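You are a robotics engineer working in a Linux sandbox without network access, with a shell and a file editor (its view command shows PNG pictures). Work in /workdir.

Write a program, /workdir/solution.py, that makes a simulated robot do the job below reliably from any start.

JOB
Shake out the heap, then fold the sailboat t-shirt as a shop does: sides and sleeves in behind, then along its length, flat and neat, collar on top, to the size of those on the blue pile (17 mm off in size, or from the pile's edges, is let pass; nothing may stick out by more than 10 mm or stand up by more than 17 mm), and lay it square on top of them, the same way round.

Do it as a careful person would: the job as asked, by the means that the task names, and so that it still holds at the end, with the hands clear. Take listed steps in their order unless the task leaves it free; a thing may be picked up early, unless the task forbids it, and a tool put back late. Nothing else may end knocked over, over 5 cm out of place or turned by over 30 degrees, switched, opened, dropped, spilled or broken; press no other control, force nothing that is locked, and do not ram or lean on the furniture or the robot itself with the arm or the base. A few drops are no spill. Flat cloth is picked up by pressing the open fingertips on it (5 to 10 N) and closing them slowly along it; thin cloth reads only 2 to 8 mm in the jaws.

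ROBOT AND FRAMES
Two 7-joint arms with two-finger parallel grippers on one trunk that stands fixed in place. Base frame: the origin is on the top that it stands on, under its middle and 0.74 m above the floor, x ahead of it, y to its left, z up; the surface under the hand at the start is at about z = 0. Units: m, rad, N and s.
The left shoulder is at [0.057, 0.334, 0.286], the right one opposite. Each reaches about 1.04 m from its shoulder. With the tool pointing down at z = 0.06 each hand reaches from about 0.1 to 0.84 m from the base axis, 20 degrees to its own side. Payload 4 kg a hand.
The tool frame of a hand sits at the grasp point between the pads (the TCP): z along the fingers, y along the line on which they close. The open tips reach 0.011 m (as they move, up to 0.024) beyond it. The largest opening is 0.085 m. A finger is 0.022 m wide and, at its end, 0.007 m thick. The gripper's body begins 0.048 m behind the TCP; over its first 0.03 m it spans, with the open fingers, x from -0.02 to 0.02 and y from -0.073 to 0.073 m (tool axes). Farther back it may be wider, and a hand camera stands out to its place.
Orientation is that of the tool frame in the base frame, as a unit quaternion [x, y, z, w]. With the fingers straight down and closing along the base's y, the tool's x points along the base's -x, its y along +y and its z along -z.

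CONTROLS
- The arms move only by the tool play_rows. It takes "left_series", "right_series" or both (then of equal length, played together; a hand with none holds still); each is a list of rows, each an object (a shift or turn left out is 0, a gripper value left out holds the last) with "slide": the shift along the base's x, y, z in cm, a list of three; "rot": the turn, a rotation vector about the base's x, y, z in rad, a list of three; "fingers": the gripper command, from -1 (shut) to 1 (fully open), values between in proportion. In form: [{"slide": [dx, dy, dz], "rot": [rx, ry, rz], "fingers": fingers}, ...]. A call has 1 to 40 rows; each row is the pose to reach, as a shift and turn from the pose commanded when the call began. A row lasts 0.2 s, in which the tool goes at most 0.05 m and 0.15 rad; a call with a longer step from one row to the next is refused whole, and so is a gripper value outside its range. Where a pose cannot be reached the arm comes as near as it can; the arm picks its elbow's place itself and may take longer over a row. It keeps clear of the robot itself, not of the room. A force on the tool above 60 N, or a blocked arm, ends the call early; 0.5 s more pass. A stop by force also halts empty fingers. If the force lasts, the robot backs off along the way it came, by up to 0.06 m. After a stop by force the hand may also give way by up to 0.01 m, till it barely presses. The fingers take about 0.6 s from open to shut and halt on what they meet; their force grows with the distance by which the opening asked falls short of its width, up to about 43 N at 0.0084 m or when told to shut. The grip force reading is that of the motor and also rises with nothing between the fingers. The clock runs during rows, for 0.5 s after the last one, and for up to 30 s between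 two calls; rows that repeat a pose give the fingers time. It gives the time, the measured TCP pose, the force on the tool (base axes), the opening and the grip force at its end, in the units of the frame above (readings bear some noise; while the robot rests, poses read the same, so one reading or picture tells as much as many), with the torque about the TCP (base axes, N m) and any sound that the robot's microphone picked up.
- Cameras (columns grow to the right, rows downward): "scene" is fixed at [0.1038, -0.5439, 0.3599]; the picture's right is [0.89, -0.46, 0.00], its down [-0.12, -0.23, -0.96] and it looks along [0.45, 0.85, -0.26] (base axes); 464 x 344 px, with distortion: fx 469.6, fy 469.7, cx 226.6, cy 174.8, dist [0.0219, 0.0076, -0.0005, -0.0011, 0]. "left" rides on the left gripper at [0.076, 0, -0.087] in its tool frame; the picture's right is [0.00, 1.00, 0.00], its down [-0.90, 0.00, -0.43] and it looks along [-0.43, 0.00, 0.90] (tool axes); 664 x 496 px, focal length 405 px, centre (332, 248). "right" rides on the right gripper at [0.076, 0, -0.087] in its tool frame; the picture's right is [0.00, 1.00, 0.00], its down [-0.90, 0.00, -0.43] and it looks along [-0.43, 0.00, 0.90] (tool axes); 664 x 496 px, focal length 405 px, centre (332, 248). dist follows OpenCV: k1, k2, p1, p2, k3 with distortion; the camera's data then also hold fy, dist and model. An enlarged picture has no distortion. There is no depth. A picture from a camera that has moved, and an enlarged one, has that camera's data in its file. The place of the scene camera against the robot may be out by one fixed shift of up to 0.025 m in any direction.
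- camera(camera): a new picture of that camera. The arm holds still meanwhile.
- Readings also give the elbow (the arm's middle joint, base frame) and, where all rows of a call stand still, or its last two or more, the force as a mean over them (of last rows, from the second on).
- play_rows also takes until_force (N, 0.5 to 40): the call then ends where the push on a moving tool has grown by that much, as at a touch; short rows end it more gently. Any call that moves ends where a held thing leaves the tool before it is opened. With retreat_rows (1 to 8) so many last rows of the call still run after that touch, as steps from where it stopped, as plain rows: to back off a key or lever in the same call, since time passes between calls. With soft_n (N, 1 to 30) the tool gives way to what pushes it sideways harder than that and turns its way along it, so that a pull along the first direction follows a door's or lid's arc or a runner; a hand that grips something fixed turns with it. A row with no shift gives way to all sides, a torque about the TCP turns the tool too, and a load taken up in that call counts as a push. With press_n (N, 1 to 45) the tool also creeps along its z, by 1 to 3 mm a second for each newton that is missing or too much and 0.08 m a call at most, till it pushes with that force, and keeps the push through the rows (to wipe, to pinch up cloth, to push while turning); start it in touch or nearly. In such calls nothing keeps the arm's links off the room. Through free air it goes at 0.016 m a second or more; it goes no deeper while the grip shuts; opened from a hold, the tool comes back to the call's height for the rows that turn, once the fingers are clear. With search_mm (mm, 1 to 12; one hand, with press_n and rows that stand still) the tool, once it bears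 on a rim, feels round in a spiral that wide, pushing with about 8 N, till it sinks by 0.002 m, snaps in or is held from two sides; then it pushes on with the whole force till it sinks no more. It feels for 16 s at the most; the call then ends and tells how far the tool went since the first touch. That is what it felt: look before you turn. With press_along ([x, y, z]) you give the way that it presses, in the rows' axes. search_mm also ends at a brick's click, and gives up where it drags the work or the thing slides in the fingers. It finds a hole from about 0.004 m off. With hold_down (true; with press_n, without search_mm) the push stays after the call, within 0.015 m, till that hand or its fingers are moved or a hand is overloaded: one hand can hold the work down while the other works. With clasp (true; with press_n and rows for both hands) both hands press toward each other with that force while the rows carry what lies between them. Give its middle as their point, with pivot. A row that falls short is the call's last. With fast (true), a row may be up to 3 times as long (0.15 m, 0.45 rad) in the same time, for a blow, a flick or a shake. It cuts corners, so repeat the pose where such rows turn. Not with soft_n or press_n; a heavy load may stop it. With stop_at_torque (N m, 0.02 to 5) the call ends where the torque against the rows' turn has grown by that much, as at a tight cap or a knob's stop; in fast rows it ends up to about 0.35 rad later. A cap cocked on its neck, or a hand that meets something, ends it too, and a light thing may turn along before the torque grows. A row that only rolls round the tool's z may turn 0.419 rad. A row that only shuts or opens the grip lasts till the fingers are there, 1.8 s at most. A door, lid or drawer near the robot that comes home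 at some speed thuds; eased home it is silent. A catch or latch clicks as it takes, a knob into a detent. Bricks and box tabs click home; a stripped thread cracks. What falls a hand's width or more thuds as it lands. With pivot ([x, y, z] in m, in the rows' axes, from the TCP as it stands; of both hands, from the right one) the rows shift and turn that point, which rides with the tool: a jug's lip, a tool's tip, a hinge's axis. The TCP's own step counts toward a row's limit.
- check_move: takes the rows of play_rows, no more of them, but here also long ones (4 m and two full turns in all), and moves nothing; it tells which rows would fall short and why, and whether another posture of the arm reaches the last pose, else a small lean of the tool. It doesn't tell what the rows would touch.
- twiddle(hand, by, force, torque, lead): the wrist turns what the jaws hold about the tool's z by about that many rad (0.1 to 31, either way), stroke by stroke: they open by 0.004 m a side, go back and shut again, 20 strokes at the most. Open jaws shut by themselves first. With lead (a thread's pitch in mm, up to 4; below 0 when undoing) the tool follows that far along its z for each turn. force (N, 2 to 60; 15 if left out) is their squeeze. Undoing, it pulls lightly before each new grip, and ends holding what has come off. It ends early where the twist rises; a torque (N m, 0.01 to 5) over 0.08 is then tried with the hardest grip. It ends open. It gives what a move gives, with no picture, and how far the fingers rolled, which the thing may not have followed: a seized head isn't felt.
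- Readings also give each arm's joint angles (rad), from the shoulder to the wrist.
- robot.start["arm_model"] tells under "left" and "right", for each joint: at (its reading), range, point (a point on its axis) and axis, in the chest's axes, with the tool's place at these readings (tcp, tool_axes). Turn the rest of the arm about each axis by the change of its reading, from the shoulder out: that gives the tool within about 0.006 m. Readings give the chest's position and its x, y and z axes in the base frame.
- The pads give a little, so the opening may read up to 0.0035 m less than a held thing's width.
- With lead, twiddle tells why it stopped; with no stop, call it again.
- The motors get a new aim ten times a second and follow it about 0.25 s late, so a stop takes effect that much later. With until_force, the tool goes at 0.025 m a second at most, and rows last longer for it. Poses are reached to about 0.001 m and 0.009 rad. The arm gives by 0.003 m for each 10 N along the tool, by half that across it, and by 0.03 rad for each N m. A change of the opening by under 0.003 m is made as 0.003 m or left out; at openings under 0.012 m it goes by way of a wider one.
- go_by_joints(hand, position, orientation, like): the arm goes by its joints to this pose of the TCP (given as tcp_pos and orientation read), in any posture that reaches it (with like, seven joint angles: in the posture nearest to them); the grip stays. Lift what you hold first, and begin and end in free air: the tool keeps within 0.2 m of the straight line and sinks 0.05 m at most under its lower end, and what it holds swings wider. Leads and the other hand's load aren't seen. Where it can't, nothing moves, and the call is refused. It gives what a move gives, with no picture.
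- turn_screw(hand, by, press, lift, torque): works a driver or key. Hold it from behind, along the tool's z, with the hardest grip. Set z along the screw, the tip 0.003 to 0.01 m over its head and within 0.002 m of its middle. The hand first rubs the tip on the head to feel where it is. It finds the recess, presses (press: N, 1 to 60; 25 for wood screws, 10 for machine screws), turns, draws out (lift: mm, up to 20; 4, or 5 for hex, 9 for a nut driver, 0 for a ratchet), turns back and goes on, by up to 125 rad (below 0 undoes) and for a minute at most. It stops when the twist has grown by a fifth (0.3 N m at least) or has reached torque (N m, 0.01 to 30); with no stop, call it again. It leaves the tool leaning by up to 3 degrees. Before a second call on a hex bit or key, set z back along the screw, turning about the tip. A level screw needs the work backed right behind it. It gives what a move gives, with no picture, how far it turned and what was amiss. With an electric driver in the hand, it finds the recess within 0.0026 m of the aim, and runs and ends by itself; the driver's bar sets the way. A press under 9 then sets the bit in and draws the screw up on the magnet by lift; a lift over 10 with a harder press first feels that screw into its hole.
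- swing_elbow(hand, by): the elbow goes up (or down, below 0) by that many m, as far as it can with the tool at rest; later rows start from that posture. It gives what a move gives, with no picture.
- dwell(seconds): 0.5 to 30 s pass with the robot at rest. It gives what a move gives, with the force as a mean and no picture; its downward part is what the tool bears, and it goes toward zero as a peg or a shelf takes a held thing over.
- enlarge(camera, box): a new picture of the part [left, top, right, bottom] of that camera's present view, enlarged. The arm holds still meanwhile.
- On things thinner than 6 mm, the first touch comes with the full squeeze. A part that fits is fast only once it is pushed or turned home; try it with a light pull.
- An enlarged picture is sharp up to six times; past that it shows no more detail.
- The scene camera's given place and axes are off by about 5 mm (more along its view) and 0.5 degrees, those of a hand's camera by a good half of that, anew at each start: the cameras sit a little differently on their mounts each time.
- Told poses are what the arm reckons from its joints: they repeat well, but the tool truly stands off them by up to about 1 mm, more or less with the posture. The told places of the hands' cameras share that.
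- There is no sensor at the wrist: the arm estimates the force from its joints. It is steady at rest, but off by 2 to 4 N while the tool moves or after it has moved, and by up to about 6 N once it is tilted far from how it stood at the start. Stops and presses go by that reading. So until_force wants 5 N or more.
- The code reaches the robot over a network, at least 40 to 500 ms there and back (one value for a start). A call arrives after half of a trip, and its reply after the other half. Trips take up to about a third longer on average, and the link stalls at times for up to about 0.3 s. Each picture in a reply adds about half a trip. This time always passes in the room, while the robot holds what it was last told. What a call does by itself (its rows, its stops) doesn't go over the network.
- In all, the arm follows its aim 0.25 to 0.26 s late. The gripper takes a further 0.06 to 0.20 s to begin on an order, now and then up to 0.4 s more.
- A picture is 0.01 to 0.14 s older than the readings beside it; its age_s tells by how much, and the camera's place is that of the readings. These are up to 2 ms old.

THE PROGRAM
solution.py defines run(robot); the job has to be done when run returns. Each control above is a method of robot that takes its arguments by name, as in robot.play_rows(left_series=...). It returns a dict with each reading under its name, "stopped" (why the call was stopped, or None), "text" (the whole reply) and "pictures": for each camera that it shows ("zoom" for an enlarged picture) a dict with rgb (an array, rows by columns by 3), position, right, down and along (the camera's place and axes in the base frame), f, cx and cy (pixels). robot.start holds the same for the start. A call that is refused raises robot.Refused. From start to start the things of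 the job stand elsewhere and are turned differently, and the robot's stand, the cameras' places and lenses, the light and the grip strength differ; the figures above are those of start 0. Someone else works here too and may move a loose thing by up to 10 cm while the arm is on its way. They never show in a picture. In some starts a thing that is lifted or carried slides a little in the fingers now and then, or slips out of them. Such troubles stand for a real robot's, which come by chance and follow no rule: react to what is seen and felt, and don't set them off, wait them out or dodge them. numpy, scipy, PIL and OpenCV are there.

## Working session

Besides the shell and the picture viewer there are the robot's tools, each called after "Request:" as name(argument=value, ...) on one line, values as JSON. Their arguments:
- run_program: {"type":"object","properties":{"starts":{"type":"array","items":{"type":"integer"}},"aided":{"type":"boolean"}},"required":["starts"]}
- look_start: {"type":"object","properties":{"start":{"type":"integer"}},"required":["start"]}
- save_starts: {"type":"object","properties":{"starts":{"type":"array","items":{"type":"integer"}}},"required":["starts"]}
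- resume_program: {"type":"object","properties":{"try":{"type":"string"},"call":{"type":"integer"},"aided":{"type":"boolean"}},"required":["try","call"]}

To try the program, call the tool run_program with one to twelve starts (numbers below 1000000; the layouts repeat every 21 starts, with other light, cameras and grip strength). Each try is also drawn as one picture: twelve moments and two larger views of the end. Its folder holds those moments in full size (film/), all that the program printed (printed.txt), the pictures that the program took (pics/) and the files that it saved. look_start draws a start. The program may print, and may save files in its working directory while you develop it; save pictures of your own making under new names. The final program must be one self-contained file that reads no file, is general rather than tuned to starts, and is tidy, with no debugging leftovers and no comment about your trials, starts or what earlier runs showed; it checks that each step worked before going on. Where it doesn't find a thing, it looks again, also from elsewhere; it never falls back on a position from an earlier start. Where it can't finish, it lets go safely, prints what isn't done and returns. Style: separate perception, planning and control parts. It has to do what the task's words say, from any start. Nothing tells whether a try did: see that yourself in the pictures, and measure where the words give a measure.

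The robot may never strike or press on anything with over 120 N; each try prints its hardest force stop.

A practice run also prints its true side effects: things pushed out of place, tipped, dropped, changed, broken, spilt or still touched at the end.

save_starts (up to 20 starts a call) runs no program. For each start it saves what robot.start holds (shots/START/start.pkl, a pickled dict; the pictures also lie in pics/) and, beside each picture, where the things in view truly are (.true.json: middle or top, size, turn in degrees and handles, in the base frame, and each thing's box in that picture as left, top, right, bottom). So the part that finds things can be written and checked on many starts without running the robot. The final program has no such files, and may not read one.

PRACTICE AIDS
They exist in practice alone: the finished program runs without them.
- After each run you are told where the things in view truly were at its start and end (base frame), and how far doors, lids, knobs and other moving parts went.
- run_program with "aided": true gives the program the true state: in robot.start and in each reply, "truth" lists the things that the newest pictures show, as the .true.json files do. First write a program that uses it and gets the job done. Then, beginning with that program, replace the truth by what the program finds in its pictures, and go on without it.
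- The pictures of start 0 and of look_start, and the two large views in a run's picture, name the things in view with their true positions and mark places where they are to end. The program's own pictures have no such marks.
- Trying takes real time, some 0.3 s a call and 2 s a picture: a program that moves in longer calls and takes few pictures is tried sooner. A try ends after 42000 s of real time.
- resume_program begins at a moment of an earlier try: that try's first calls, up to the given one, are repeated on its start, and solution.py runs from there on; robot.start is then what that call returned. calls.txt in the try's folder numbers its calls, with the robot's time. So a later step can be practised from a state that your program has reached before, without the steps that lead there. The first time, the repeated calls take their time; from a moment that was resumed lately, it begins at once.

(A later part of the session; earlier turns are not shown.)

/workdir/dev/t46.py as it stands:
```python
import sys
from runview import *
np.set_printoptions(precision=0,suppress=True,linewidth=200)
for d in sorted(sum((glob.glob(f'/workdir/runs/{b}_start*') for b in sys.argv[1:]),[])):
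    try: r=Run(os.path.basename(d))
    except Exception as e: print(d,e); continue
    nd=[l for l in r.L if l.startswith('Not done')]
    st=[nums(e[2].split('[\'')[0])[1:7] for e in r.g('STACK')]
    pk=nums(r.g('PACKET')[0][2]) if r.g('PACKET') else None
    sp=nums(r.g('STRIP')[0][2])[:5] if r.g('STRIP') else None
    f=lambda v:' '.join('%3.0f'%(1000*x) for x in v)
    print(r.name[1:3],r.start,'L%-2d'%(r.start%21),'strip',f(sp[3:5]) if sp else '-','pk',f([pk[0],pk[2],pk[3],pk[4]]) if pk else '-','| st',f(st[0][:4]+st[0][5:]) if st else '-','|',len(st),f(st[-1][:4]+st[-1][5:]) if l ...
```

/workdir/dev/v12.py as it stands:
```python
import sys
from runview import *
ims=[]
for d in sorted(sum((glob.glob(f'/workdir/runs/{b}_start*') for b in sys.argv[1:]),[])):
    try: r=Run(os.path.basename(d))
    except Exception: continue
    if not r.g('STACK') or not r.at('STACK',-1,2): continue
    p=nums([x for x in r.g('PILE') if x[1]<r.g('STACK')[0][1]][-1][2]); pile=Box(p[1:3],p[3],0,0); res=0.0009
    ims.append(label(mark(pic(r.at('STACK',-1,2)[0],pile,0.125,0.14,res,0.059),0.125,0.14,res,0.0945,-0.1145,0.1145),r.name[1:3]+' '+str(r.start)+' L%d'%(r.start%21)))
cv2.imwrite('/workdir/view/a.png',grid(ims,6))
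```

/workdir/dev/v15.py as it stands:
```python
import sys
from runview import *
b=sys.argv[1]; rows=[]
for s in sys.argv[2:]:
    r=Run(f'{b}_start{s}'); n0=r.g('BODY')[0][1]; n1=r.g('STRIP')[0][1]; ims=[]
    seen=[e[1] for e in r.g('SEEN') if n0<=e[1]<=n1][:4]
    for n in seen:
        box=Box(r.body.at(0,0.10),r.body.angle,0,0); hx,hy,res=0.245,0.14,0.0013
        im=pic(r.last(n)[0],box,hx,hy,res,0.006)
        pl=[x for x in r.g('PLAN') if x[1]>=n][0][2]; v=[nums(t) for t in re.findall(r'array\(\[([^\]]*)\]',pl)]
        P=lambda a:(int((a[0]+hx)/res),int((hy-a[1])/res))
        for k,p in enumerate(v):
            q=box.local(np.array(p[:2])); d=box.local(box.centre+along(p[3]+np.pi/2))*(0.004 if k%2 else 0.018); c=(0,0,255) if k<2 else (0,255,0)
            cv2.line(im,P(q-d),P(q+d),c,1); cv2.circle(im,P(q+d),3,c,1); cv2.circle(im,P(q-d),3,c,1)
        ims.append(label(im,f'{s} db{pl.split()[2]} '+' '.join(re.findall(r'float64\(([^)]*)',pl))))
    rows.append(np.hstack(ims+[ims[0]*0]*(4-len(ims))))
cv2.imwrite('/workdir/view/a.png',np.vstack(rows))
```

```bash
sleep 45; cat /tmp/a10.txt
```

```text
L10 cpu 195+44 push [ 0.3 -0. ] 1 cost 36.6 site [ 0.44 -0.11] 30  lay 1.7 -1:4.2(in0 sk0.3 ln0.1|0.0 0.1) slide 0.04 +1:5.1(in0 sk-0.3 ln0.3|-0.0 0.1) len 4.2 stk 3.3
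```

```bash
cd /workdir; cp -r src src_v13; cat dev/variants.py; df -h . | tail -1
```

```text
class Enough(Exception): pass
V={}
def patch(sol,X,v): pass
/dev/vda        252G  3.9G   78G   5% /
```

Request:
run_program(starts=[528,529,530,531,532,533,534,535,536,537,538,539])

```text
start 528: the program ran to its end; ended at 446 s after 257 calls; force stops 0; side effects: none; picture: runs/027_start528/film.png
truly, at the start (base frame, m): sailboat t-shirt middle [0.602, -0.077, 0.032], its own corners (two of the hem, then the upper outer ends) [[0.681, -0.073, 0.001], [0.609, -0.081, 0.001], [0.552, 0.021, 0.001], [0.657, -0.154, 0.001]], the middle of its top edge [0.518, -0.055, 0.005], 21% lying open; folded t-shirt middle [0.394, 0.252, 0.031], turned -166.0 degrees; folded t-shirt middle [0.406, 0.242, 0.01], turned -169.0 degrees
truly, at the end (base frame, m): sailboat t-shirt middle [0.38, 0.262, 0.054], its own corners (two of the hem, then the upper outer ends) [[0.412, 0.19, 0.052], [0.365, 0.192, 0.049], [0.361, 0.242, 0.056], [0.396, 0.257, 0.061]], the middle of its top edge [0.421, 0.147, 0.043], 30% lying open; folded t-shirt middle [0.406, 0.242, 0.01], turned -169.0 degrees

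start 529: the program ran to its end; ended at 563 s after 356 calls; force stops 0; side effects: none; picture: runs/027_start529/film.png
truly, at the start (base frame, m): sailboat t-shirt middle [0.443, -0.03, 0.032], its own corners (two of the hem, then the upper outer ends) [[0.52, -0.009, 0.001], [0.45, -0.032, 0.001], [0.374, 0.056, 0.001], [0.513, -0.094, 0.001]], the middle of its top edge [0.356, -0.025, 0.005], 21% lying open; folded t-shirt middle [0.259, 0.216, 0.031], turned -169.0 degrees
truly, at the end (base frame, m): sailboat t-shirt middle [0.251, 0.257, 0.055], its own corners (two of the hem, then the upper outer ends) [[0.276, 0.198, 0.047], [0.21, 0.176, 0.051], [0.24, 0.233, 0.047], [0.278, 0.238, 0.055]], the middle of its top edge [0.265, 0.135, 0.043], 30% lying open; folded t-shirt middle [0.258, 0.238, 0.031], turned -169.0 degrees; folded t-shirt middle [0.267, 0.23, 0.01], turned -171.0 degrees

start 530: the program ran to its end; ended at 843 s after 424 calls; force stops 0; side effects: none; picture: runs/027_start530/film.png
truly, at the start (base frame, m): sailboat t-shirt middle [0.294, -0.326, 0.032], its own corners (two of the hem, then the upper outer ends) [[0.344, -0.388, 0.001], [0.295, -0.334, 0.001], [0.346, -0.228, 0.001], [0.264, -0.415, 0.001]], the middle of its top edge [0.264, -0.245, 0.005], 21% lying open; folded t-shirt middle [0.256, -0.073, 0.031], turned 130.0 degrees; folded t-shirt middle [0.247, -0.078, 0.01], turned 128.0 degrees
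truly, at the end (base frame, m): sailboat t-shirt middle [0.392, -0.185, 0.009], its own corners (two of the hem, then the upper outer ends) [[0.362, -0.447, 0.014], [0.224, -0.197, 0.019], [0.419, -0.054, 0.04], [0.58, -0.216, 0.007]], the middle of its top edge [0.489, -0.017, 0.002], 67% lying open; folded t-shirt middle [0.261, -0.051, 0.031], turned 133.0 degrees; folded t-shirt middle [0.252, -0.052, 0.01], turned 131.0 degrees

start 531: the program ran to its end; ended at 508 s after 238 calls; force stops 0; side effects: none; picture: runs/027_start531/film.png
truly, at the start (base frame, m): sailboat t-shirt middle [0.361, -0.025, 0.032], its own corners (two of the hem, then the upper outer ends) [[0.441, -0.026, 0.001], [0.368, -0.029, 0.001], [0.319, 0.077, 0.001], [0.411, -0.106, 0.001]], the middle of its top edge [0.279, 0.003, 0.005], 20% lying open; folded t-shirt middle [0.257, 0.268, 0.031], turned 177.0 degrees; folded t-shirt middle [0.257, 0.258, 0.01], turned 174.0 degrees
truly, at the end (base frame, m): sailboat t-shirt middle [0.254, 0.289, 0.054], its own corners (two of the hem, then the upper outer ends) [[0.279, 0.255, 0.053], [0.228, 0.202, 0.051], [0.263, 0.272, 0.068], [0.287, 0.265, 0.061]], the middle of its top edge [0.253, 0.168, 0.043], 29% lying open; folded t-shirt middle [0.257, 0.268, 0.031], turned 177.0 degrees; folded t-shirt middle [0.257, 0.258, 0.01], turned 174.0 degrees

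start 532: the program ran to its end; ended at 332 s after 183 calls; force stops 0; side effects: none; picture: runs/027_start532/film.png
truly, at the start (base frame, m): sailboat t-shirt middle [0.598, -0.029, 0.032], its own corners (two of the hem, then the upper outer ends) [[0.677, -0.038, 0.001], [0.605, -0.033, 0.001], [0.566, 0.077, 0.001], [0.64, -0.114, 0.001]], the middle of its top edge [0.52, 0.008, 0.005], 21% lying open; folded t-shirt middle [0.345, 0.228, 0.031], turned 158.0 degrees; folded t-shirt middle [0.35, 0.219, 0.01], turned 155.0 degrees
truly, at the end (base frame, m): sailboat t-shirt middle [0.351, 0.233, 0.054], its own corners (two of the hem, then the upper outer ends) [[0.35, 0.153, 0.051], [0.302, 0.163, 0.051], [0.317, 0.234, 0.06], [0.382, 0.198, 0.05]], the middle of its top edge [0.295, 0.123, 0.042], 29% lying open; folded t-shirt middle [0.345, 0.228, 0.031], turned 158.0 degrees; folded t-shirt middle [0.35, 0.219, 0.01], turned 155.0 degrees

start 533: the program ran to its end; ended at 308 s after 199 calls; force stops 0; side effects: none; picture: runs/027_start533/film.png
truly, at the start (base frame, m): sailboat t-shirt middle [0.635, -0.042, 0.032], its own corners (two of the hem, then the upper outer ends) [[0.71, -0.067, 0.001], [0.64, -0.047, 0.001], [0.626, 0.069, 0.001], [0.657, -0.133, 0.001]], the middle of its top edge [0.566, 0.011, 0.005], 21% lying open; folded t-shirt middle [0.487, 0.206, 0.031], turned -179.0 degrees; folded t-shirt middle [0.491, 0.196, 0.01], turned 178.0 degrees
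truly, at the end (base frame, m): sailboat t-shirt middle [0.491, 0.224, 0.055], its own corners (two of the hem, then the upper outer ends) [[0.519, 0.148, 0.056], [0.491, 0.151, 0.05], [0.452, 0.203, 0.051], [0.568, 0.242, 0.056]], the middle of its top edge [0.488, 0.102, 0.043], 28% lying open; folded t-shirt middle [0.487, 0.206, 0.031], turned -179.0 degrees; folded t-shirt middle [0.491, 0.196, 0.01], turned 178.0 degrees

start 534: the program ran to its end; ended at 394 s after 220 calls; force stops 0; side effects: none; picture: runs/027_start534/film.png
truly, at the start (base frame, m): sailboat t-shirt middle [0.536, -0.044, 0.032], its own corners (two of the hem, then the upper outer ends) [[0.613, -0.027, 0.001], [0.543, -0.046, 0.001], [0.471, 0.046, 0.001], [0.602, -0.111, 0.001]], the middle of its top edge [0.449, -0.034, 0.005], 20% lying open; folded t-shirt middle [0.375, 0.197, 0.031], turned 176.0 degrees; folded t-shirt middle [0.374, 0.187, 0.01], turned 174.0 degrees
truly, at the end (base frame, m): sailboat t-shirt middle [0.36, 0.22, 0.054], its own corners (two of the hem, then the upper outer ends) [[0.35, 0.155, 0.052], [0.326, 0.153, 0.05], [0.313, 0.206, 0.051], [0.399, 0.2, 0.053]], the middle of its top edge [0.361, 0.095, 0.043], 28% lying open; folded t-shirt middle [0.364, 0.206, 0.031], turned 177.0 degrees; folded t-shirt middle [0.365, 0.202, 0.01], turned 175.0 degrees

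start 535: the program ran to its end; ended at 431 s after 246 calls; force stops 0; side effects: none; picture: runs/027_start535/film.png
truly, at the start (base frame, m): sailboat t-shirt middle [0.381, -0.313, 0.032], its own corners (two of the hem, then the upper outer ends) [[0.445, -0.36, 0.001], [0.384, -0.32, 0.001], [0.406, -0.205, 0.001], [0.375, -0.407, 0.001]], the middle of its top edge [0.331, -0.242, 0.005], 20% lying open; folded t-shirt middle [0.535, -0.015, 0.031], turned 131.0 degrees; folded t-shirt middle [0.528, -0.021, 0.01], turned 128.0 degrees
truly, at the end (base frame, m): sailboat t-shirt middle [0.534, -0.007, 0.055], its own corners (two of the hem, then the upper outer ends) [[0.494, -0.073, 0.059], [0.466, -0.05, 0.052], [0.498, 0.013, 0.056], [0.56, -0.061, 0.061]], the middle of its top edge [0.445, -0.087, 0.038], 28% lying open; folded t-shirt middle [0.536, -0.009, 0.031], turned 135.0 degrees; folded t-shirt middle [0.527, -0.014, 0.01], turned 134.0 degrees

start 536: the program ran to its end; ended at 388 s after 211 calls; force stops 0; side effects: none; picture: runs/027_start536/film.png
truly, at the start (base frame, m): sailboat t-shirt middle [0.464, -0.034, 0.032], its own corners (two of the hem, then the upper outer ends) [[0.544, -0.034, 0.001], [0.471, -0.038, 0.001], [0.421, 0.067, 0.001], [0.515, -0.114, 0.001]], the middle of its top edge [0.382, -0.007, 0.005], 21% lying open; folded t-shirt middle [0.314, 0.26, 0.031], turned -173.0 degrees; folded t-shirt middle [0.324, 0.249, 0.01], turned -175.0 degrees
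truly, at the end (base frame, m): sailboat t-shirt middle [0.308, 0.275, 0.056], its own corners (two of the hem, then the upper outer ends) [[0.376, 0.212, 0.05], [0.31, 0.187, 0.054], [0.269, 0.287, 0.058], [0.313, 0.258, 0.055]], the middle of its top edge [0.304, 0.147, 0.043], 28% lying open; folded t-shirt middle [0.314, 0.26, 0.031], turned -173.0 degrees; folded t-shirt middle [0.324, 0.249, 0.01], turned -175.0 degrees

start 537: the program ran to its end; ended at 306 s after 193 calls; force stops 0; side effects: none; picture: runs/027_start537/film.png
truly, at the start (base frame, m): sailboat t-shirt middle [0.646, -0.05, 0.032], its own corners (two of the hem, then the upper outer ends) [[0.725, -0.05, 0.001], [0.652, -0.054, 0.001], [0.601, 0.051, 0.001], [0.696, -0.13, 0.001]], the middle of its top edge [0.563, -0.023, 0.005], 21% lying open; folded t-shirt middle [0.521, 0.256, 0.031], turned -174.0 degrees; folded t-shirt middle [0.529, 0.244, 0.01], turned -177.0 degrees
truly, at the end (base frame, m): sailboat t-shirt middle [0.517, 0.265, 0.054], its own corners (two of the hem, then the upper outer ends) [[0.533, 0.188, 0.053], [0.501, 0.188, 0.048], [0.494, 0.233, 0.052], [0.542, 0.255, 0.062]], the middle of its top edge [0.533, 0.144, 0.043], 27% lying open; folded t-shirt middle [0.529, 0.244, 0.01], turned -177.0 degrees

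start 538: the program ran to its end; ended at 403 s after 230 calls; force stops 0; side effects: none; picture: runs/027_start538/film.png
truly, at the start (base frame, m): sailboat t-shirt middle [0.507, -0.057, 0.032], its own corners (two of the hem, then the upper outer ends) [[0.586, -0.067, 0.001], [0.513, -0.061, 0.001], [0.478, 0.05, 0.001], [0.546, -0.143, 0.001]], the middle of its top edge [0.429, -0.018, 0.005], 21% lying open; folded t-shirt middle [0.292, 0.247, 0.031], turned -165.0 degrees; folded t-shirt middle [0.304, 0.237, 0.01], turned -168.0 degrees
truly, at the end (base frame, m): sailboat t-shirt middle [0.286, 0.25, 0.054], its own corners (two of the hem, then the upper outer ends) [[0.31, 0.18, 0.052], [0.277, 0.169, 0.053], [0.252, 0.209, 0.052], [0.326, 0.249, 0.05]], the middle of its top edge [0.323, 0.134, 0.04], 29% lying open; folded t-shirt middle [0.292, 0.247, 0.031], turned -165.0 degrees; folded t-shirt middle [0.304, 0.237, 0.01], turned -168.0 degrees

start 539: the program ran to its end; ended at 542 s after 329 calls; force stops 0; side effects: none; picture: runs/027_start539/film.png
truly, at the start (base frame, m): sailboat t-shirt middle [0.5, -0.03, 0.032], its own corners (two of the hem, then the upper outer ends) [[0.577, -0.01, 0.001], [0.507, -0.032, 0.001], [0.432, 0.057, 0.001], [0.569, -0.094, 0.001]], the middle of its top edge [0.413, -0.024, 0.005], 20% lying open; folded t-shirt middle [0.246, 0.138, 0.031], turned -152.0 degrees; folded t-shirt middle [0.25, 0.132, 0.01], turned -155.0 degrees
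truly, at the end (base frame, m): sailboat t-shirt middle [0.256, 0.17, 0.054], its own corners (two of the hem, then the upper outer ends) [[0.302, 0.107, 0.052], [0.261, 0.092, 0.051], [0.23, 0.135, 0.053], [0.291, 0.179, 0.054]], the middle of its top edge [0.306, 0.06, 0.043], 29% lying open
```

```bash
cd /workdir; for d in runs/027_*; do cp -al $d keep/ 2>/dev/null; done; cd dev; ./py t46.py 027 2>&1 | cut -c1-230; grep -H -E "^(Not|The|Start)" ../runs/027_*/log.txt | cut -c9-200; ./py v12.py 027
```

```text
27 528 L3  strip 180 440 pk   2  40 195 213 | st  13 -11   4  -4  14 | 5   7   1   4   2  11  
27 529 L4  strip 189 442 pk   1   4 198 216 | st  18  -6   0   5  11 | 3   9   5  -4  13   9 the arms cannot get at the pile. 
27 530 L5  strip 188 443 pk   6  -0 249 238 | st - | 0  the shirt would not lie flat. AGAIN
27 531 L6  strip 170 440 pk   2   4 183 207 | st   1   7 -15  13  12 | 3   6   4  -6   8   9  
27 532 L7  strip 176 443 pk  -3  53 177 230 | st   2  -6   3  -4  11 | 2  -2  -4  -9  -2   8  
27 533 L8  strip 175 444 pk  -3  24 182 230 | st  -6   0  -1   2  14 | 2  -5   1  -1   3  10  
27 534 L9  strip 170 437 pk   3 -15 178 240 | st   9 -16   7  -7  12 | 3  -1  -2   4  -3   7  
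27 535 L10 strip 180 448 pk  -3  21 182 231 | st   4  -8  -3  -5   9 | 2   4  -8  -3  -5  10  
27 536 L11 strip 176 450 pk  -7 -39 193 229 | st   4  -4  -1  -1  11 | 2   5  -2  -1   2   9  
27 537 L12 strip 175 437 pk   1  26 180 220 | st   2  -6   7  -6  11 | 2   2  -6   6  -5   8  
27 538 L13 strip 176 443 pk  -0  -6 174 228 | st   6 -18   3  -6  11 | 4   2  -2  -2  -1   8  
27 539 L14 strip 181 445 pk -10  15 189 228 | st   1   3   3   1  15 | 3   2   4   5   2  10  
027_start528/log.txt:The shirt lies folded on the pile.
027_start529/log.txt:Not done: the arms cannot get at the pile.
027_start530/log.txt:Starting again: the shirt is not folded to the size of the pile.
027_start530/log.txt:Not done: the shirt would not lie flat.
027_start531/log.txt:The shirt lies folded on the pile.
027_start532/log.txt:The shirt lies folded on the pile.
027_start533/log.txt:The shirt lies folded on the pile.
027_start534/log.txt:The shirt lies folded on the pile.
027_start535/log.txt:The shirt lies folded on the pile.
027_start536/log.txt:The shirt lies folded on the pile.
027_start537/log.txt:The shirt lies folded on the pile.
027_start538/log.txt:The shirt lies folded on the pile.
027_start539/log.txt:The shirt lies folded on the pile.
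```

View /workdir/view/a.png

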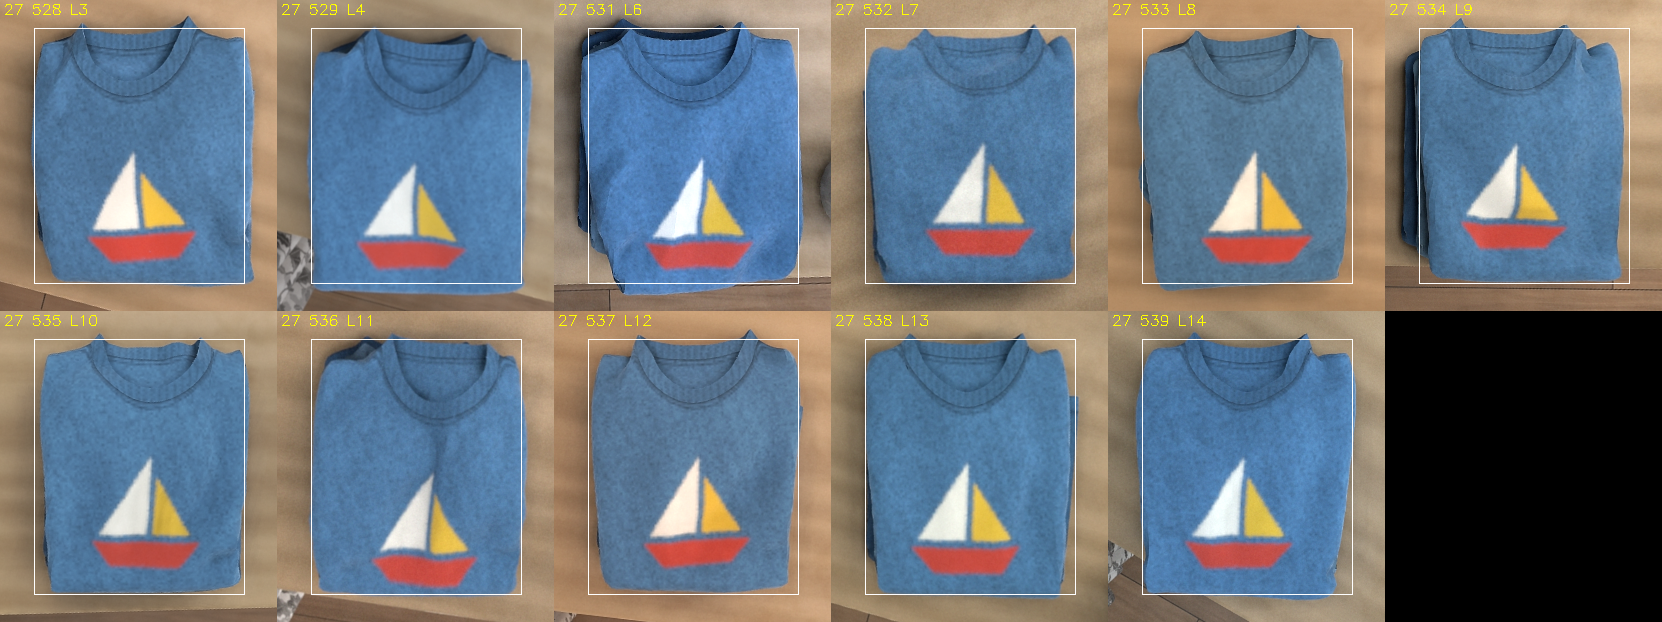

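```bash
cd /workdir; grep -v -E "^ *[0-9]+ (play|cam|enl|check|go_)" runs/027_start529/log.txt | cut -c1-170 | grep -E "^(ROOM|PUSH|FOUND|STACK|NUDGE|PAT|Not|PILE|SITE|STRIP|PACKET)"; echo; grep -E "^(ROOM|PUSH|FOUND|STACK|NUDGE|PAT|Not|PILE|SITE|STRIP|PACKET|EDGE|SLID|TUCK|BODY|FLAT|Start|LINE|JAWS|HELD|PLAN)" runs/027_start530/log.txt | cut -c1-260 | head -60
```

```text
PILE 32 [0.263 0.213] -1.358 0.1921 0.2309 0.038
PUSH 32 [0. 0.] [-0.15 -0.  ]
PILE 47 [0.396 0.252] -1.301 0.1908 0.2304 0.036
PUSH 47 [-0.138 -0.011] [-0.138 -0.061]
PILE 63 [0.387 0.302] -1.311 0.1921 0.2299 0.04
ROOM 2 [-0.14  -0.061] heap 315 661
SITE [ 0.34 -0.09] 1.5707963267948966
STRIP [ 0.004 -0.024] -0.014663821371637908 0.18926497027834213 0.44239566676731934 [array([0.085, 0.094, 0.098, 0.098, 0.094, 0.093, 0.091]), array([0.085, 0.091, 0.091,
PILE 209 [0.386 0.299] -1.313 0.1903 0.2299 0.033
PACKET [ 0.001 -0.18 ] 0.003882232396714258 0.1983207341469017 0.21607714814788717
STACK 237 [ 0.018 -0.006  0.     0.005] 0.066 0.011 ['it is not square on the pile']
NUDGE 238 [ 0.012 -0.002] -0.019
STACK 254 [0.011 0.004 0.007 0.005] 0.065 0.01 []
PAT 255 1
STACK 270 [ 0.009  0.005 -0.004  0.013] 0.067 0.009 []
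PUSH 271 [-0.138 -0.058] [-0.138 -0.011]
FOUND 283 [-0.134 -0.031] -0.002
PUSH 283 [-0.134 -0.031] [0. 0.]
FOUND 293 [ 0.01  -0.027] -0.004
PUSH 293 [ 0.01  -0.027] [0. 0.]
Not done: the arms cannot get at the pile.

PILE 31 [ 0.258 -0.074] -2.42 0.1911 0.2309 0.039
PUSH 31 [0. 0.] [-0.   -0.05]
PILE 44 [ 0.295 -0.032] -2.365 0.1895 0.2284 0.038
PUSH 44 [ 0.007 -0.055] [ 0.107 -0.055]
PILE 58 [0.238 0.036] -2.401 0.1899 0.2295 0.038
ROOM 2 [ 0.096 -0.058] heap 330 960
PLAN 69 2.8 {'left': (array([ 0.341, -0.229,  0.004,  1.175,  0.072,  0.173]), array([ 0.611, -0.186,  0.012,  0.686, -0.141,  0.141]), np.float64(0.4)), 'right': (array([ 0.269, -0.419,  0.004,  1.175,  0.159,  0.381]), array([ 0.309, -0.434,  0.012,  0.686, 
JAWS 5.5/18 6.5/22
HELD 5.3/17 6.0/21
SITE [ 0.42 -0.19] 0.6981317007977318
PLAN 94 0.0 {'left': (array([ 0.398, -0.046,  0.004, -2.433,  0.   ,  0.   ]), array([ 0.173, -0.197,  0.012, -0.873,  0.   ,  0.   ]), np.float64(0.14)), 'right': (array([ 0.166, -0.245,  0.004,  0.708,  0.313,  0.268]), array([ 0.37 , -0.432,  0.012,  2.269,
JAWS 6.7/4 4.1/18
HELD 3.1/29 3.6/17
FLAT True 0.323 0.438 [-0.031 -0.034] [array([0.162, 0.209, 0.2  ]), array([0.163, 0.181, 0.187])]
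BODY [-0.005 -0.001] 0.011707732679570704 0.323 0.437638409377923
PLAN 124 15.0 {'left': (array([ 0.392, -0.003,  0.004,  0.11 ,  0.186,  0.021]), array([ 0.455, -0.092,  0.016,  1.31 ,  0.261, -0.303]), np.float64(0.3)), 'right': (array([ 0.159, -0.205,  0.004,  0.71 ,  0.256,  0.22 ]), array([ 0.243, -0.303,  0.012,  0.71 
JAWS 5.3/29 3.1/8
HELD 4.3/29 3.1/7
EDGE -1 0.078 0.019 [0.078 0.081 0.082 0.082 0.082 0.101 0.099]
SLIDE 0.07
PLAN 155 0.0 {'left': (array([ 0.467, -0.061,  0.004,  0.71 ,  0.   ,  0.   ]), array([ 0.42 , -0.006,  0.004,  0.71 ,  0.   ,  0.   ]), np.float64(0.0)), 'right': (array([ 0.247, -0.25 ,  0.004,  0.71 ,  0.142,  0.122]), array([ 0.2  , -0.195,  0.004,  0.71 ,
SLID -1 [-0.065 -0.002] -0.018 [0.082 0.082 0.084 0.085 0.084 0.105 0.104]
LINE [0.078 0.073]
PLAN 171 7.0 {'left': (array([ 0.594, -0.251,  0.004, -3.05 , -0.448, -0.041]), array([ 0.423, -0.029,  0.022, -1.85 , -0.114,  0.167]), np.float64(0.45)), 'right': (array([ 0.315, -0.387,  0.004,  0.692,  0.087,  0.072]), array([ 0.227, -0.281,  0.012,  0.692
JAWS 2.9/27 3.1/29
HELD 2.4/26 3.1/29
EDGE 1 0.074 0.003 [0.077 0.077 0.077 0.077 0.075 0.075 0.075]
STRIP [-0.012 -0.001] 0.04468091015991549 0.1884502003057408 0.4432509667476551 [array([0.077, 0.077, 0.077, 0.077, 0.075, 0.075, 0.075]), array([0.087, 0.088, 0.089, 0.089, 0.089, 0.107, 0.11 ])]
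PLAN 187 0.0 {'left': (array([ 0.439,  0.045,  0.004, -0.235, -0.013,  0.106]), array([ 0.14 , -0.245,  0.014, -1.435,  0.128,  0.156]), np.float64(0.42)), 'right': (array([ 0.562, -0.055,  0.004, -1.435,  0.099,  0.014]), array([ 0.208, -0.356,  0.014, -0.235
JAWS 3.6/10 3.1/9
HELD 3.6/10 3.1/10
PILE 205 [0.238 0.036] -2.401 0.1907 0.2298 0.038
PACKET [ 0.006 -0.179] -6.84413602516365e-05 0.24888904178863364 0.2383361216390435
Starting again: the shirt is not folded to the size of the pile.
SITE [ 0.42 -0.19] 0.6981317007977318
PLAN 219 23.1 {'left': (array([ 0.128, -0.244,  0.004, -4.036, -0.305,  0.38 ]), array([ 0.296, -0.421,  0.012, -2.739,  0.   ,  0.4  ]), np.float64(0.4)), 'right': (array([ 0.229, -0.371,  0.004, -0.195,  0.258, -0.051]), array([ 0.444, -0.359,  0.012,  0.403
JAWS 3.6/29 3.1/29
HELD 3.6/28 3.1/29
PLAN 244 0.0 {'left': (array([ 0.145, -0.154,  0.004,  0.449, -0.034, -0.016]), array([ 0.173, -0.197,  0.012, -0.873,  0.   ,  0.   ]), np.float64(0.2)), 'right': (array([ 0.375, -0.043,  0.004,  3.59 , -0.068, -0.033]), array([ 0.37 , -0.432,  0.012,  2.269,
JAWS 3.6/29 7.9/23
HELD 3.1/29 6.7/19
FLAT False 0.298 0.372 [-0.031 -0.044] [array([0.169, 0.214, 0.166]), array([0.161, 0.193, 0.172])]
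PLAN 270 0.0 {'left': (array([ 0.21 , -0.262,  0.004, -0.854, -0.074,  0.085]), array([ 0.173, -0.197,  0.012, -0.873,  0.   ,  0.   ]), np.float64(0.14)), 'right': (array([ 0.375, -0.452,  0.004,  2.287, -0.049,  0.057]), array([ 0.37 , -0.432,  0.012,  2.269
JAWS 6.5/4 4.3/29
HELD 3.6/29 4.1/29
PLAN 291 0.0 {'left': (array([ 0.166, -0.2  ,  0.004, -0.937,  0.   ,  0.   ]), array([ 0.173, -0.197,  0.012, -0.873,  0.   ,  0.   ]), np.float64(0.14)), 'right': (array([ 0.325, -0.416,  0.004,  2.205,  0.044, -0.06 ]), array([ 0.37 , -0.432,  0.012,  2.269
JAWS 5.3/5 7.9/5
HELD 4.8/4 4.1/28
PLAN 313 0.0 {'left': (array([ 0.16 , -0.21 ,  0.004, -0.86 ,  0.   ,  0.   ]), array([ 0.173, -0.197,  0.012, -0.873,  0.   ,  0.   ]), np.float64(0.14)), 'right': (array([ 0.339, -0.418,  0.004,  2.282,  0.024, -0.028]), array([ 0.37 , -0.432,  0.012,  2.269
JAWS 4.1/29 4.3/29
HELD 4.1/28 3.6/29
FLAT False 0.308 0.386 [-0.027 -0.026] [array([0.161, 0.208, 0.195]), array([0.166, 0.183, 0.172])]
PLAN 335 0.0 {'left': (array([ 0.16 , -0.199,  0.004, -0.915,  0.   ,  0.   ]), array([ 0.173, -0.197,  0.012, -0.873,  0.   ,  0.   ]), np.float64(0.14)), 'right': (array([ 0.323, -0.41 ,  0.004,  2.227,  0.046, -0.059]), array([ 0.37 , -0.432,  0.012,  2.269
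JAWS 4.3/17 3.1/12
HELD 4.1/29 2.9/12
FLAT False 0.32 0.385 [-0.028 -0.03 ] [array([0.159, 0.22 , 0.192]), array([0.162, 0.17 , 0.165])]
PLAN 356 0.0 {'left': (array([ 0.164, -0.203,  0.004, -0.87 ,  0.   ,  0.   ]), array([ 0.173, -0.197,  0.012, -0.873,  0.   ,  0.   ]), np.float64(0.14)), 'right': (array([ 0.35 , -0.424,  0.004,  2.272,  0.024, -0.029]), array([ 0.37 , -0.432,  0.012,  2.269
JAWS 4.1/28 4.1/9
HELD 4.1/28 2.9/6
PLAN 378 0.0 {'left': (array([ 0.162, -0.206,  0.004, -0.832,  0.   ,  0.   ]), array([ 0.173, -0.197,  0.012, -0.873,  0.   ,  0.   ]), np.float64(0.14)), 'right': (array([ 0.375, -0.44 ,  0.004,  2.31 , -0.025,  0.028]), array([ 0.37 , -0.432,  0.012,  2.269
```

```bash
cd /workdir/dev; ./py v15.py 027 530; cp ../view/a.png ../view/b.png; ./py v14.py 027 530; grep -E "^PLAN (124|171|187)" ../runs/027_start530/log.txt | sed 's/array//g; s/np.float64//g; s/  */ /g'
```

```text
PLAN 124 15.0 {'left': (([ 0.392, -0.003, 0.004, 0.11 , 0.186, 0.021]), ([ 0.455, -0.092, 0.016, 1.31 , 0.261, -0.303]), (0.3)), 'right': (([ 0.159, -0.205, 0.004, 0.71 , 0.256, 0.22 ]), ([ 0.243, -0.303, 0.012, 0.71 , 0.261, -0.303]), (0.39))}
PLAN 171 7.0 {'left': (([ 0.594, -0.251, 0.004, -3.05 , -0.448, -0.041]), ([ 0.423, -0.029, 0.022, -1.85 , -0.114, 0.167]), (0.45)), 'right': (([ 0.315, -0.387, 0.004, 0.692, 0.087, 0.072]), ([ 0.227, -0.281, 0.012, 0.692, 0.145, 0.308]), (0.31))}
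PLAN 187 0.0 {'left': (([ 0.439, 0.045, 0.004, -0.235, -0.013, 0.106]), ([ 0.14 , -0.245, 0.014, -1.435, 0.128, 0.156]), (0.42)), 'right': (([ 0.562, -0.055, 0.004, -1.435, 0.099, 0.014]), ([ 0.208, -0.356, 0.014, -0.235, 0.304, -0.269]), (0.3))}
```

View /workdir/view/b.png

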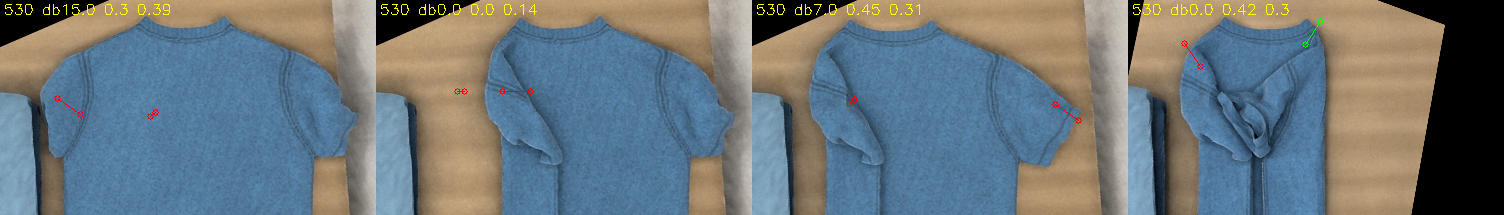

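View /workdir/runs/027_start530/film.png

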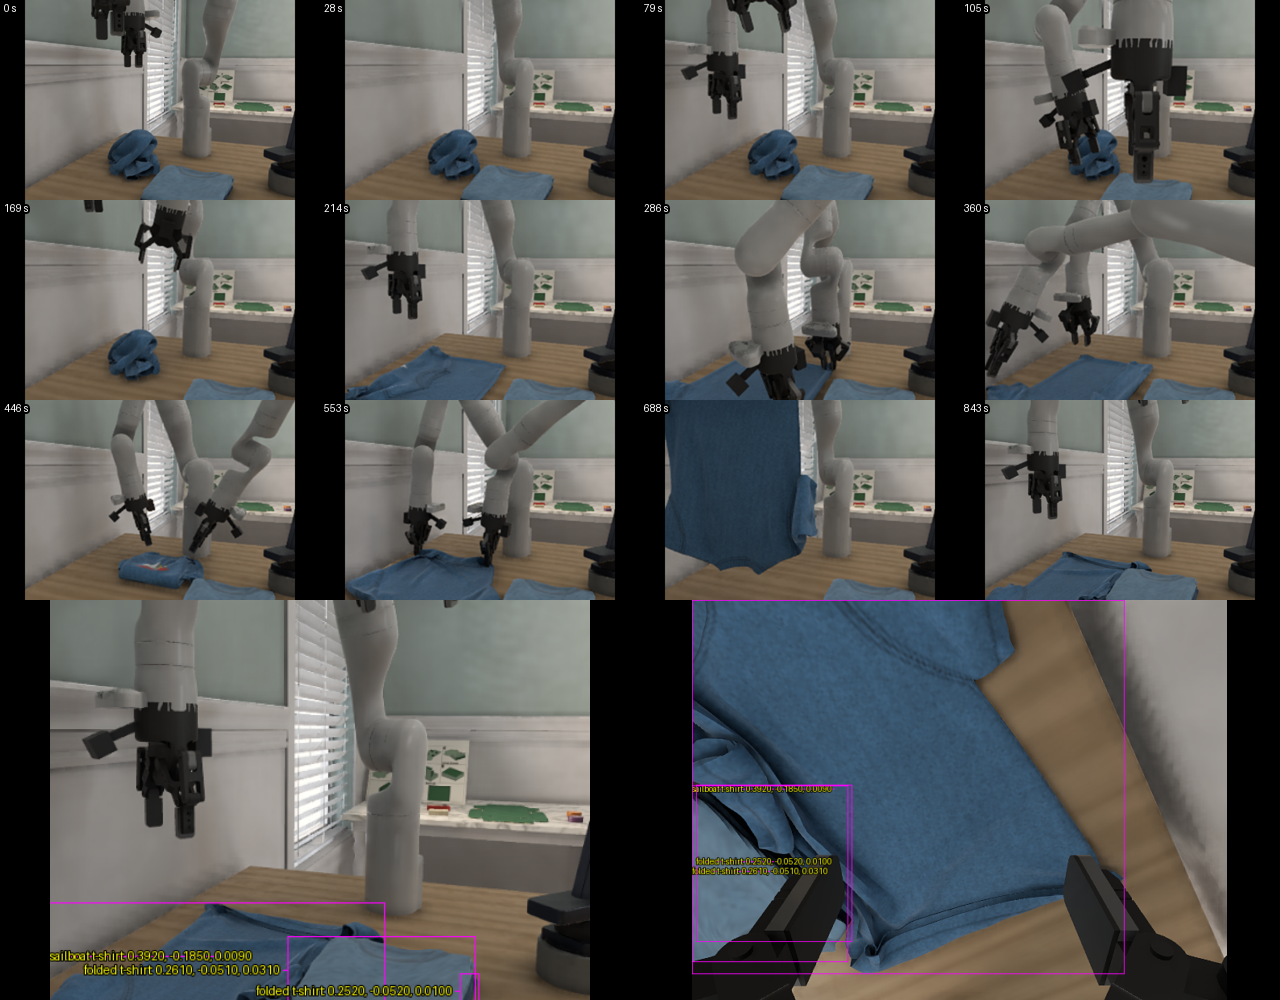

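```bash
cd /workdir; cat src/f_job.py
```

```text
# ----------------------------------------------------------------------------
# The job
# ----------------------------------------------------------------------------

SIDE_OUT, SIDE_IN = 0.019, 0.028  # how far a folded side may lie outside and inside its line
TOLERANCE = 0.017
FOLD_TRIES = 2


def flat_area(body):
    """The outline within which the shirt lies when it is spread."""
    return on_shirt(body, *mirrored(np.array([[0.19, -0.025], [0.275, 0.28], [0.2, 0.39], [0.06, 0.47]])).T)


def square_round(points, margin):
    """The corners of a rectangle that holds the points with a margin."""
    centre, sides, degrees = cv2.minAreaRect(points.astype(np.float32))
    return Box(centre, np.radians(degrees), sides[1], sides[0]).corners(margin)


def sight_points(outline, z=0.0):
    return np.pad(dense(outline, 0.12), ((0, 0), (0, 1)), constant_values=z)


class Job:
    def __init__(self, robot):
        self.space = Space()
        self.arms = Arms(robot, self.space)
        self.table = self.site = self.cloth = self.doubted = self.home = None
        self.way_back = []
        self.stacked = False
        self.lowest = 0.14

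    def survey(self):
        """Finds the table, and returns views of all of it."""
        arms = self.arms
        sides = dict(zip(HANDS, (1, -1)))
        near = {hand: pose([0.40, 0.17 * side], 0.43, 0.0) for hand, side in sides.items()}
        far = {hand: pose([0.46, 0.17 * side], 0.44, -side * (np.pi - 0.15), [-0.2, 0.0]) for hand, side in sides.items()}
        views = []
        for station in (near, far):
            arms.travel(station, FULL_OPENING, 0.2)
            views += [arms.picture(hand) for hand in HANDS]
        arms.wood = arms.wood or {hand: view.wood_colour() for hand, view in zip(HANDS, views)}
        if any(colour is None for colour in arms.wood.values()):
            raise Failure("the table was not found")
        for hand, view in zip(HANDS * 2, views):
            view.balance(arms.wood[hand])
        self.table = self.space.table = self.table or Table(views)
        return views

    def look_twice(self, outline, z, height):
        return levelled(self.arms.look_twice(sight_points(outline, z), height, self.lowest), self.table)

    def find_pile(self, views=()):
        """Measures the pile from above: where the views show it, else where it was, else wherever it is found."""
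        for attempt in range(4):
            top = max((pile_top(view, 0.03)[0] for view in views), key=area_of, default=None)
            if top is None:
                outline = self.space.pile.corners(0.04)
            elif area_of(top) > 0.008:
                outline = square_round(outline_of(top), 0.045 + 0.02 * attempt)
            else:
                views = self.survey()
                continue
            views = self.look_twice(outline, 0.03, 0.38 + 0.03 * attempt)
            pile = fit_pile(views)
            if pile is not None:
                self.space.pile = pile
                return
        raise Failure("the pile was not found")

    def whereabouts(self, cloths):
        """An outline round the shirt as it was seen; the whole table is searched if it was not."""
        if not any(cloth.found for cloth in cloths):
            cloths = [Cloth(view, self.table, self.space.pile) for view in self.survey()]
        cloth = max(cloths, key=lambda cloth: (cloth.found and cloth.whole, cloth.area))
        if not cloth.found:
            raise Failure("the shirt was not found")
        return square_round(cloth.outline, 0.03 if cloth.whole else 0.07)

    def see(self, outline, height=0.48, z=0.004, pair=False):
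        """Looks at the shirt where it should lie, and again wherever that does not show all of it."""
        for _ in range(3):
            views = self.arms.look(sight_points(outline), height, pair, self.lowest)
            cloths = [Cloth(view, self.table, self.space.pile, z) for view in views]
            if all(cloth.whole for cloth in cloths):
                break
            outline = self.whereabouts(cloths)
        if not cloths[0].found:
            raise Failure("the shirt was not found")
        self.cloth = cloths[0]
        return cloths

    def approach(self, steps):
        """Brings the open hands above the grips of the best of the steps; gives it, its move, grips and pinch.

        A way on which the arms fall short in mid-air is taken only if there is no other.
        """
        def hover(step, move, grips):
            pinch = {hand: step.pinch(grip, move[hand][0]) for hand, grip in grips.items()}
            self.arms.make_ready({hand: np.vstack([raised(touching(*grip, step.opening), 0.045), move[hand]])
                                  for hand, grip in pinch.items()}, step.opening, self.lowest)
            return step, move, grips, pinch

        makeshifts = []
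        for way in ways_to_do(self.space, list(steps)):
            with contextlib.suppress(Blocked):
                ready = hover(*way)
                short = self.arms.shortfalls(way[1])
                if not short.any():
                    return ready
                if not short[0] and not short[-2]:
                    makeshifts.append((short.mean(), way))
        if not makeshifts:
            raise Blocked("the arms cannot make the move")
        return hover(*min(makeshifts, key=lambda makeshift: makeshift[0])[1])

    def has_moved(self, grips):
        """Whether the hands, above their grips, see the cloth elsewhere than it was, and no new look has ruled that out."""
        if self.doubted and self.cloth.lies_like(self.doubted):
            return False
        changes = np.array([self.cloth.changes(self.arms.picture(hand).balance(self.arms.wood[hand]), grip.place)
                            for hand, grip in grips.items()])
        self.doubted = self.cloth if changes[:, 0].max() > 0.5 or changes[:, 1].min() > 0.7 else None
        return self.doubted is not None

    def perform(self, steps):
        """Pinches the cloth, follows the paths of the best of the steps and lets go; gives that step if it was done."""
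        step, move, grips, pinch = self.approach(steps)
        if self.has_moved(grips):
            return None
        holding = {hand: path[:-1] for hand, path in move.items()}
        try:
            self.arms.touch(pinch, step.opening)
            if step.thickness is None:
                self.arms.draw(holding, step.pace)
                return step
            done = self.arms.pinch(pinch, step.opening, step.thickness) and self.arms.carry(holding, step.pace, step.shake)
        except Blocked as trouble:
            self.back_off(trouble)
            return None
        self.arms.release(move, 0.028 if done and not step.shake else 0.04)
        return step if done else None

    def back_off(self, trouble):
        """Lets go after a move was blocked, and keeps more room from then on."""
        print(f"Backing off: {trouble}.")
        self.arms.let_go()
        self.space.margin = min(self.space.margin + 0.01, 0.04)

    def insist(self, steps, outline, height, z):
        """Performs one of the steps that a function plans; where that fails, looks and plans again with a deeper grip."""
        for deeper in (0.0, 0.005, 0.01):
            if self.perform(steps(deeper)):
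                return
            self.see(outline, height, z)
        raise Failure("the cloth could not be picked up")

    def shake_out(self, outline):
        """Takes the heap by its far ends, where the sleeves tend to lie, and shakes it out; gives how it then lies."""
        self.lowest = 0.14
        for _ in range(4):
            heap = footprint(self.see(outline, 0.42, pair=True))
            step = self.perform(shake_outs(self.space, end_grips(self.space, heap, far_ends(heap)), self.site, 0.195, 0.30))
            if step:
                return shaken_lie(step)
            outline = square_round(self.cloth.outline, 0.05)
        raise Failure("the heap could not be picked up")

    def open_out(self, lie):
        """Hangs the shirt from the corners of one end, so that the folds in the rest fall open; gives how it then lies."""
        self.lowest = 0.14
        grips = end_grips(self.space, self.cloth.mask, rear_corners(self.cloth, lie.way), lie.ground)
        half = np.linalg.norm(grips[0].place - grips[1].place) / 2
        step = self.perform(shake_outs(self.space, grips, self.site, half, 0.36))
        return shaken_lie(step) if step else lie

    def spread(self, lie):
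        """Lays the shirt out by its hem until it lies flat on its front, and gives its body."""
        for _ in range(8):
            cloth, = self.see(lie.outline, z=lie.ground + (0.012 if lie.ground else 0.004))
            hem = find_hem(cloth)
            if hem is None:
                lie = self.open_out(lie)
                continue
            self.lowest = 0.08
            corners, up = hem
            body = fit_body(cloth, bearing(up))
            in_place = np.abs(body.corners() - self.site.corners()).max() < 0.06
            if in_place and not cloth.face_up and lies_flat(cloth, body):
                return body
            try:
                if self.perform(hem_lay(corners, up if cloth.face_up else -up, self.site, skews) for skews in SKEWS):
                    lie = Lie(flat_area(self.site), -self.site.up)
            except Blocked:
                lie = self.open_out(Lie(lie.outline, -up))
        raise Failure("the shirt would not lie flat")

    def fold_side(self, body, side, line, sleeve_z, area, height):
        """Folds one side and its sleeve in over the back, and brings in whatever then still sticks out."""
        self.insist(lambda deeper: side_folds(side_holds(self.cloth, body, side, deeper), body, side, line, sleeve_z),
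                    flat_area(body), 0.48, 0.004)
        for tucks_left in (2, 1, 0):
            self.see(area, height, 0.008)
            least, tip, excess = side_edge(self.cloth, body, side, line[1])
            if least < line.mean() - SIDE_IN:
                break
            if excess < SIDE_OUT:
                return
            if tucks_left:
                self.perform(tucks(self.cloth, tip, excess, side * body.right))
        raise Misfolded("a side is not folded in", Lie(area, side * body.right))

    def slide(self, body, folded):
        """Where the second side is cramped, draws the shirt away from it; gives the body as it then lies."""
        distance, before = slide_distance(self.space, body, folded), self.cloth
        if not distance:
            return body
        self.perform(slides(body, folded, distance))
        self.see(flat_area(body), 0.48, 0.008)
        return moved_body(body, before, self.cloth)

    def fold_sides(self, body):
        """Folds both sides in, and gives the strip that is left."""
        pile, side = self.space.pile, easier_side(self.space, body)
        self.fold_side(body, side, fold_line(pile), 0.016, flat_area(body), 0.48)
        body = self.slide(body, side)
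        line = second_fold_line(self.cloth, body, side, pile)
        self.fold_side(body, -side, line, 0.022, Box(body.centre, body.angle, 0.26, 0.48).corners(), 0.4)
        return fit_box(self.cloth.mask, body.angle)

    def fold_length(self, strip):
        """Folds the collar end over the hem, and gives the packet."""
        self.insist(lambda deeper: length_folds(*shoulders(self.cloth, strip), strip, self.space.pile, deeper),
                    strip.corners(0.04), 0.4, 0.008)
        self.find_pile()
        area = Box(strip.at(0.0, -0.15), strip.angle, 0.27, 0.32).corners()
        self.see(area, 0.34, 0.016)
        packet, pile = fit_box(self.cloth.mask, strip.angle + np.pi), self.space.pile
        droop = max(0.0, -self.table.inside(packet.at(0.0, pile.length - packet.length / 2)))
        misfit = max(abs(packet.length - pile.length) - droop, abs(packet.width - pile.width))
        if not self.cloth.face_up or misfit > 0.03:
            raise Misfolded("the shirt is not folded to the size of the pile", Lie(area, strip.up))
        return packet

    def inspect(self):
        pile = self.space.pile
        return Stack(self.look_twice(pile.corners(0.04), pile.height, 0.36), self.table, pile)

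    def begin_stroke(self, options):
        """Brings a hand to the start of the best of the strokes that it can make, and gives that move."""
        for _, move in options[:5]:
            with contextlib.suppress(Blocked):
                self.arms.make_ready(move, FULL_OPENING, max(self.lowest, self.space.pile.height + 0.05))
                if not self.arms.shortfalls(move).any():
                    return move
        raise Blocked("the arms cannot get at the pile")

    def nudge(self, stack):
        """Draws the shirt nearer to the middle of the pile."""
        move = self.begin_stroke(nudges(self.space, stack))
        self.arms.follow({hand: path[1:2] for hand, path in move.items()}, 0.02)
        self.arms.draw({hand: path[1:3] for hand, path in move.items()}, 0.008)

    def pat_down(self, places, top):
        move = self.space.fit(pats(places, top + 0.005))[0][1]
        self.arms.make_ready(move, 0.02, self.lowest)
        self.arms.pat(move)

    def neaten(self):
        """Draws the shirt square on the pile and pats down what stands up; gives how it then lies."""
        stack = self.inspect()
        for limit in (0.009, 0.011, 0.013, 0.015):
            if stack.lies_off(limit) and stack.cloth.face_up:
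                with contextlib.suppress(Blocked):
                    self.nudge(stack)
                stack = self.inspect()
        for least in (0.008, 0.011):
            if stack.bumps(least):
                with contextlib.suppress(Blocked):
                    self.pat_down(stack.bumps(least), stack.top)
                stack = self.inspect()
        return stack

    def stack(self, packet):
        """Lays the packet on the pile, collar on top."""
        def steps(deeper):
            box, inset = fit_box(self.cloth.mask, packet.angle), PACKET_INSET + deeper
            return stackings(fold_holds(self.cloth, box, inset), inset, box, pile)

        pile = self.space.pile
        self.lowest = pile.height + 0.08
        self.insist(steps, packet.corners(0.045), 0.34, 0.016)
        self.stacked = True
        stack = self.neaten()
        text = "the shirt is on the pile, but " + " and ".join(stack.faults(TOLERANCE))
        if stack.faults(TOLERANCE + 0.003):
            raise Misfolded(text, Lie(pile.corners(0.05), -pile.up, pile.height + 0.005))
        if stack.faults(TOLERANCE):
            raise Failure(text)

    def push_pile(self, goal):
        """Pushes the pile towards a place, along the one of its axes that leads nearest to it."""
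        pile = self.space.pile
        shift = max((axis * (axis @ (goal - pile.centre)) for axis in (self.home.right, self.home.up)), key=np.linalg.norm)
        move = self.begin_stroke(pushes(self.space, shift))
        try:
            self.arms.follow({hand: path[1:] for hand, path in move.items()}, 0.02, regardless=True)
        except Blocked as trouble:
            self.back_off(trouble)
        self.space.pile = pile.shifted(shift)

    def make_room(self, heap):
        """Chooses where to fold; where the pile leaves too little room, it is pushed aside for the time being."""
        self.home = self.space.pile
        for shift in choose_route(self.space, heap):
            self.way_back.insert(0, self.space.pile.centre)
            self.push_pile(self.space.pile.centre + shift)
            self.find_pile()
        self.site = choose_site(self.space)[1]

    def find_stack(self):
        """Measures where the pile is from the shirt that lies on it."""
        pile = self.space.pile
        view, = self.arms.look(sight_points(pile.corners(0.05), pile.height), 0.4, False, self.lowest)
        cloth = Cloth(view, self.table, self.home, self.home.height + 0.017)
        if not cloth.whole:
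            raise Failure("the shirt was not seen on the pile")
        box = fit_box(cloth.mask, pile.angle)
        self.space.pile = Box(box.centre, box.angle, pile.width, pile.length, pile.height)

    def put_pile_back(self):
        """Pushes the pile back the way it came, if it was pushed aside."""
        if self.stacked:
            self.space.pile = copy.copy(self.space.pile)
            self.space.pile.height += STACKED
        for goal in self.way_back + self.way_back[-1:] * 2:
            if np.linalg.norm(goal - self.space.pile.centre) > 0.025:
                self.push_pile(goal)
                if self.stacked:
                    self.find_stack()
                else:
                    self.find_pile()
        if self.way_back and np.linalg.norm(self.home.centre - self.space.pile.centre) > 0.04:
            raise Failure("the pile is not back in its place")

    def fold_and_stack(self):
        views = self.survey()
        self.find_pile(views)
        cloths = [Cloth(view, self.table, self.space.pile) for view in views]
        outline = self.whereabouts(cloths)
        heap = footprint(cloths)
        self.make_room(outline_of(heap) if heap.any() else dense(outline))
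        lie = self.shake_out(outline)
        for tries_left in range(FOLD_TRIES - 1, -1, -1):
            self.stacked = False
            try:
                return self.stack(self.fold_length(self.fold_sides(self.spread(lie))))
            except Misfolded as trouble:
                if not tries_left:
                    raise
                print(f"Starting again: {trouble}.")
                lie = trouble.lie


def run(robot):
    job, undone = Job(robot), []
    for part in (job.fold_and_stack, job.put_pile_back):
        try:
            part()
        except (Failure, robot.Refused) as trouble:
            job.arms.let_go()
            undone.append(str(trouble))
    print(f"Not done: {'; '.join(undone)}." if undone else "The shirt lies folded on the pile.")
```

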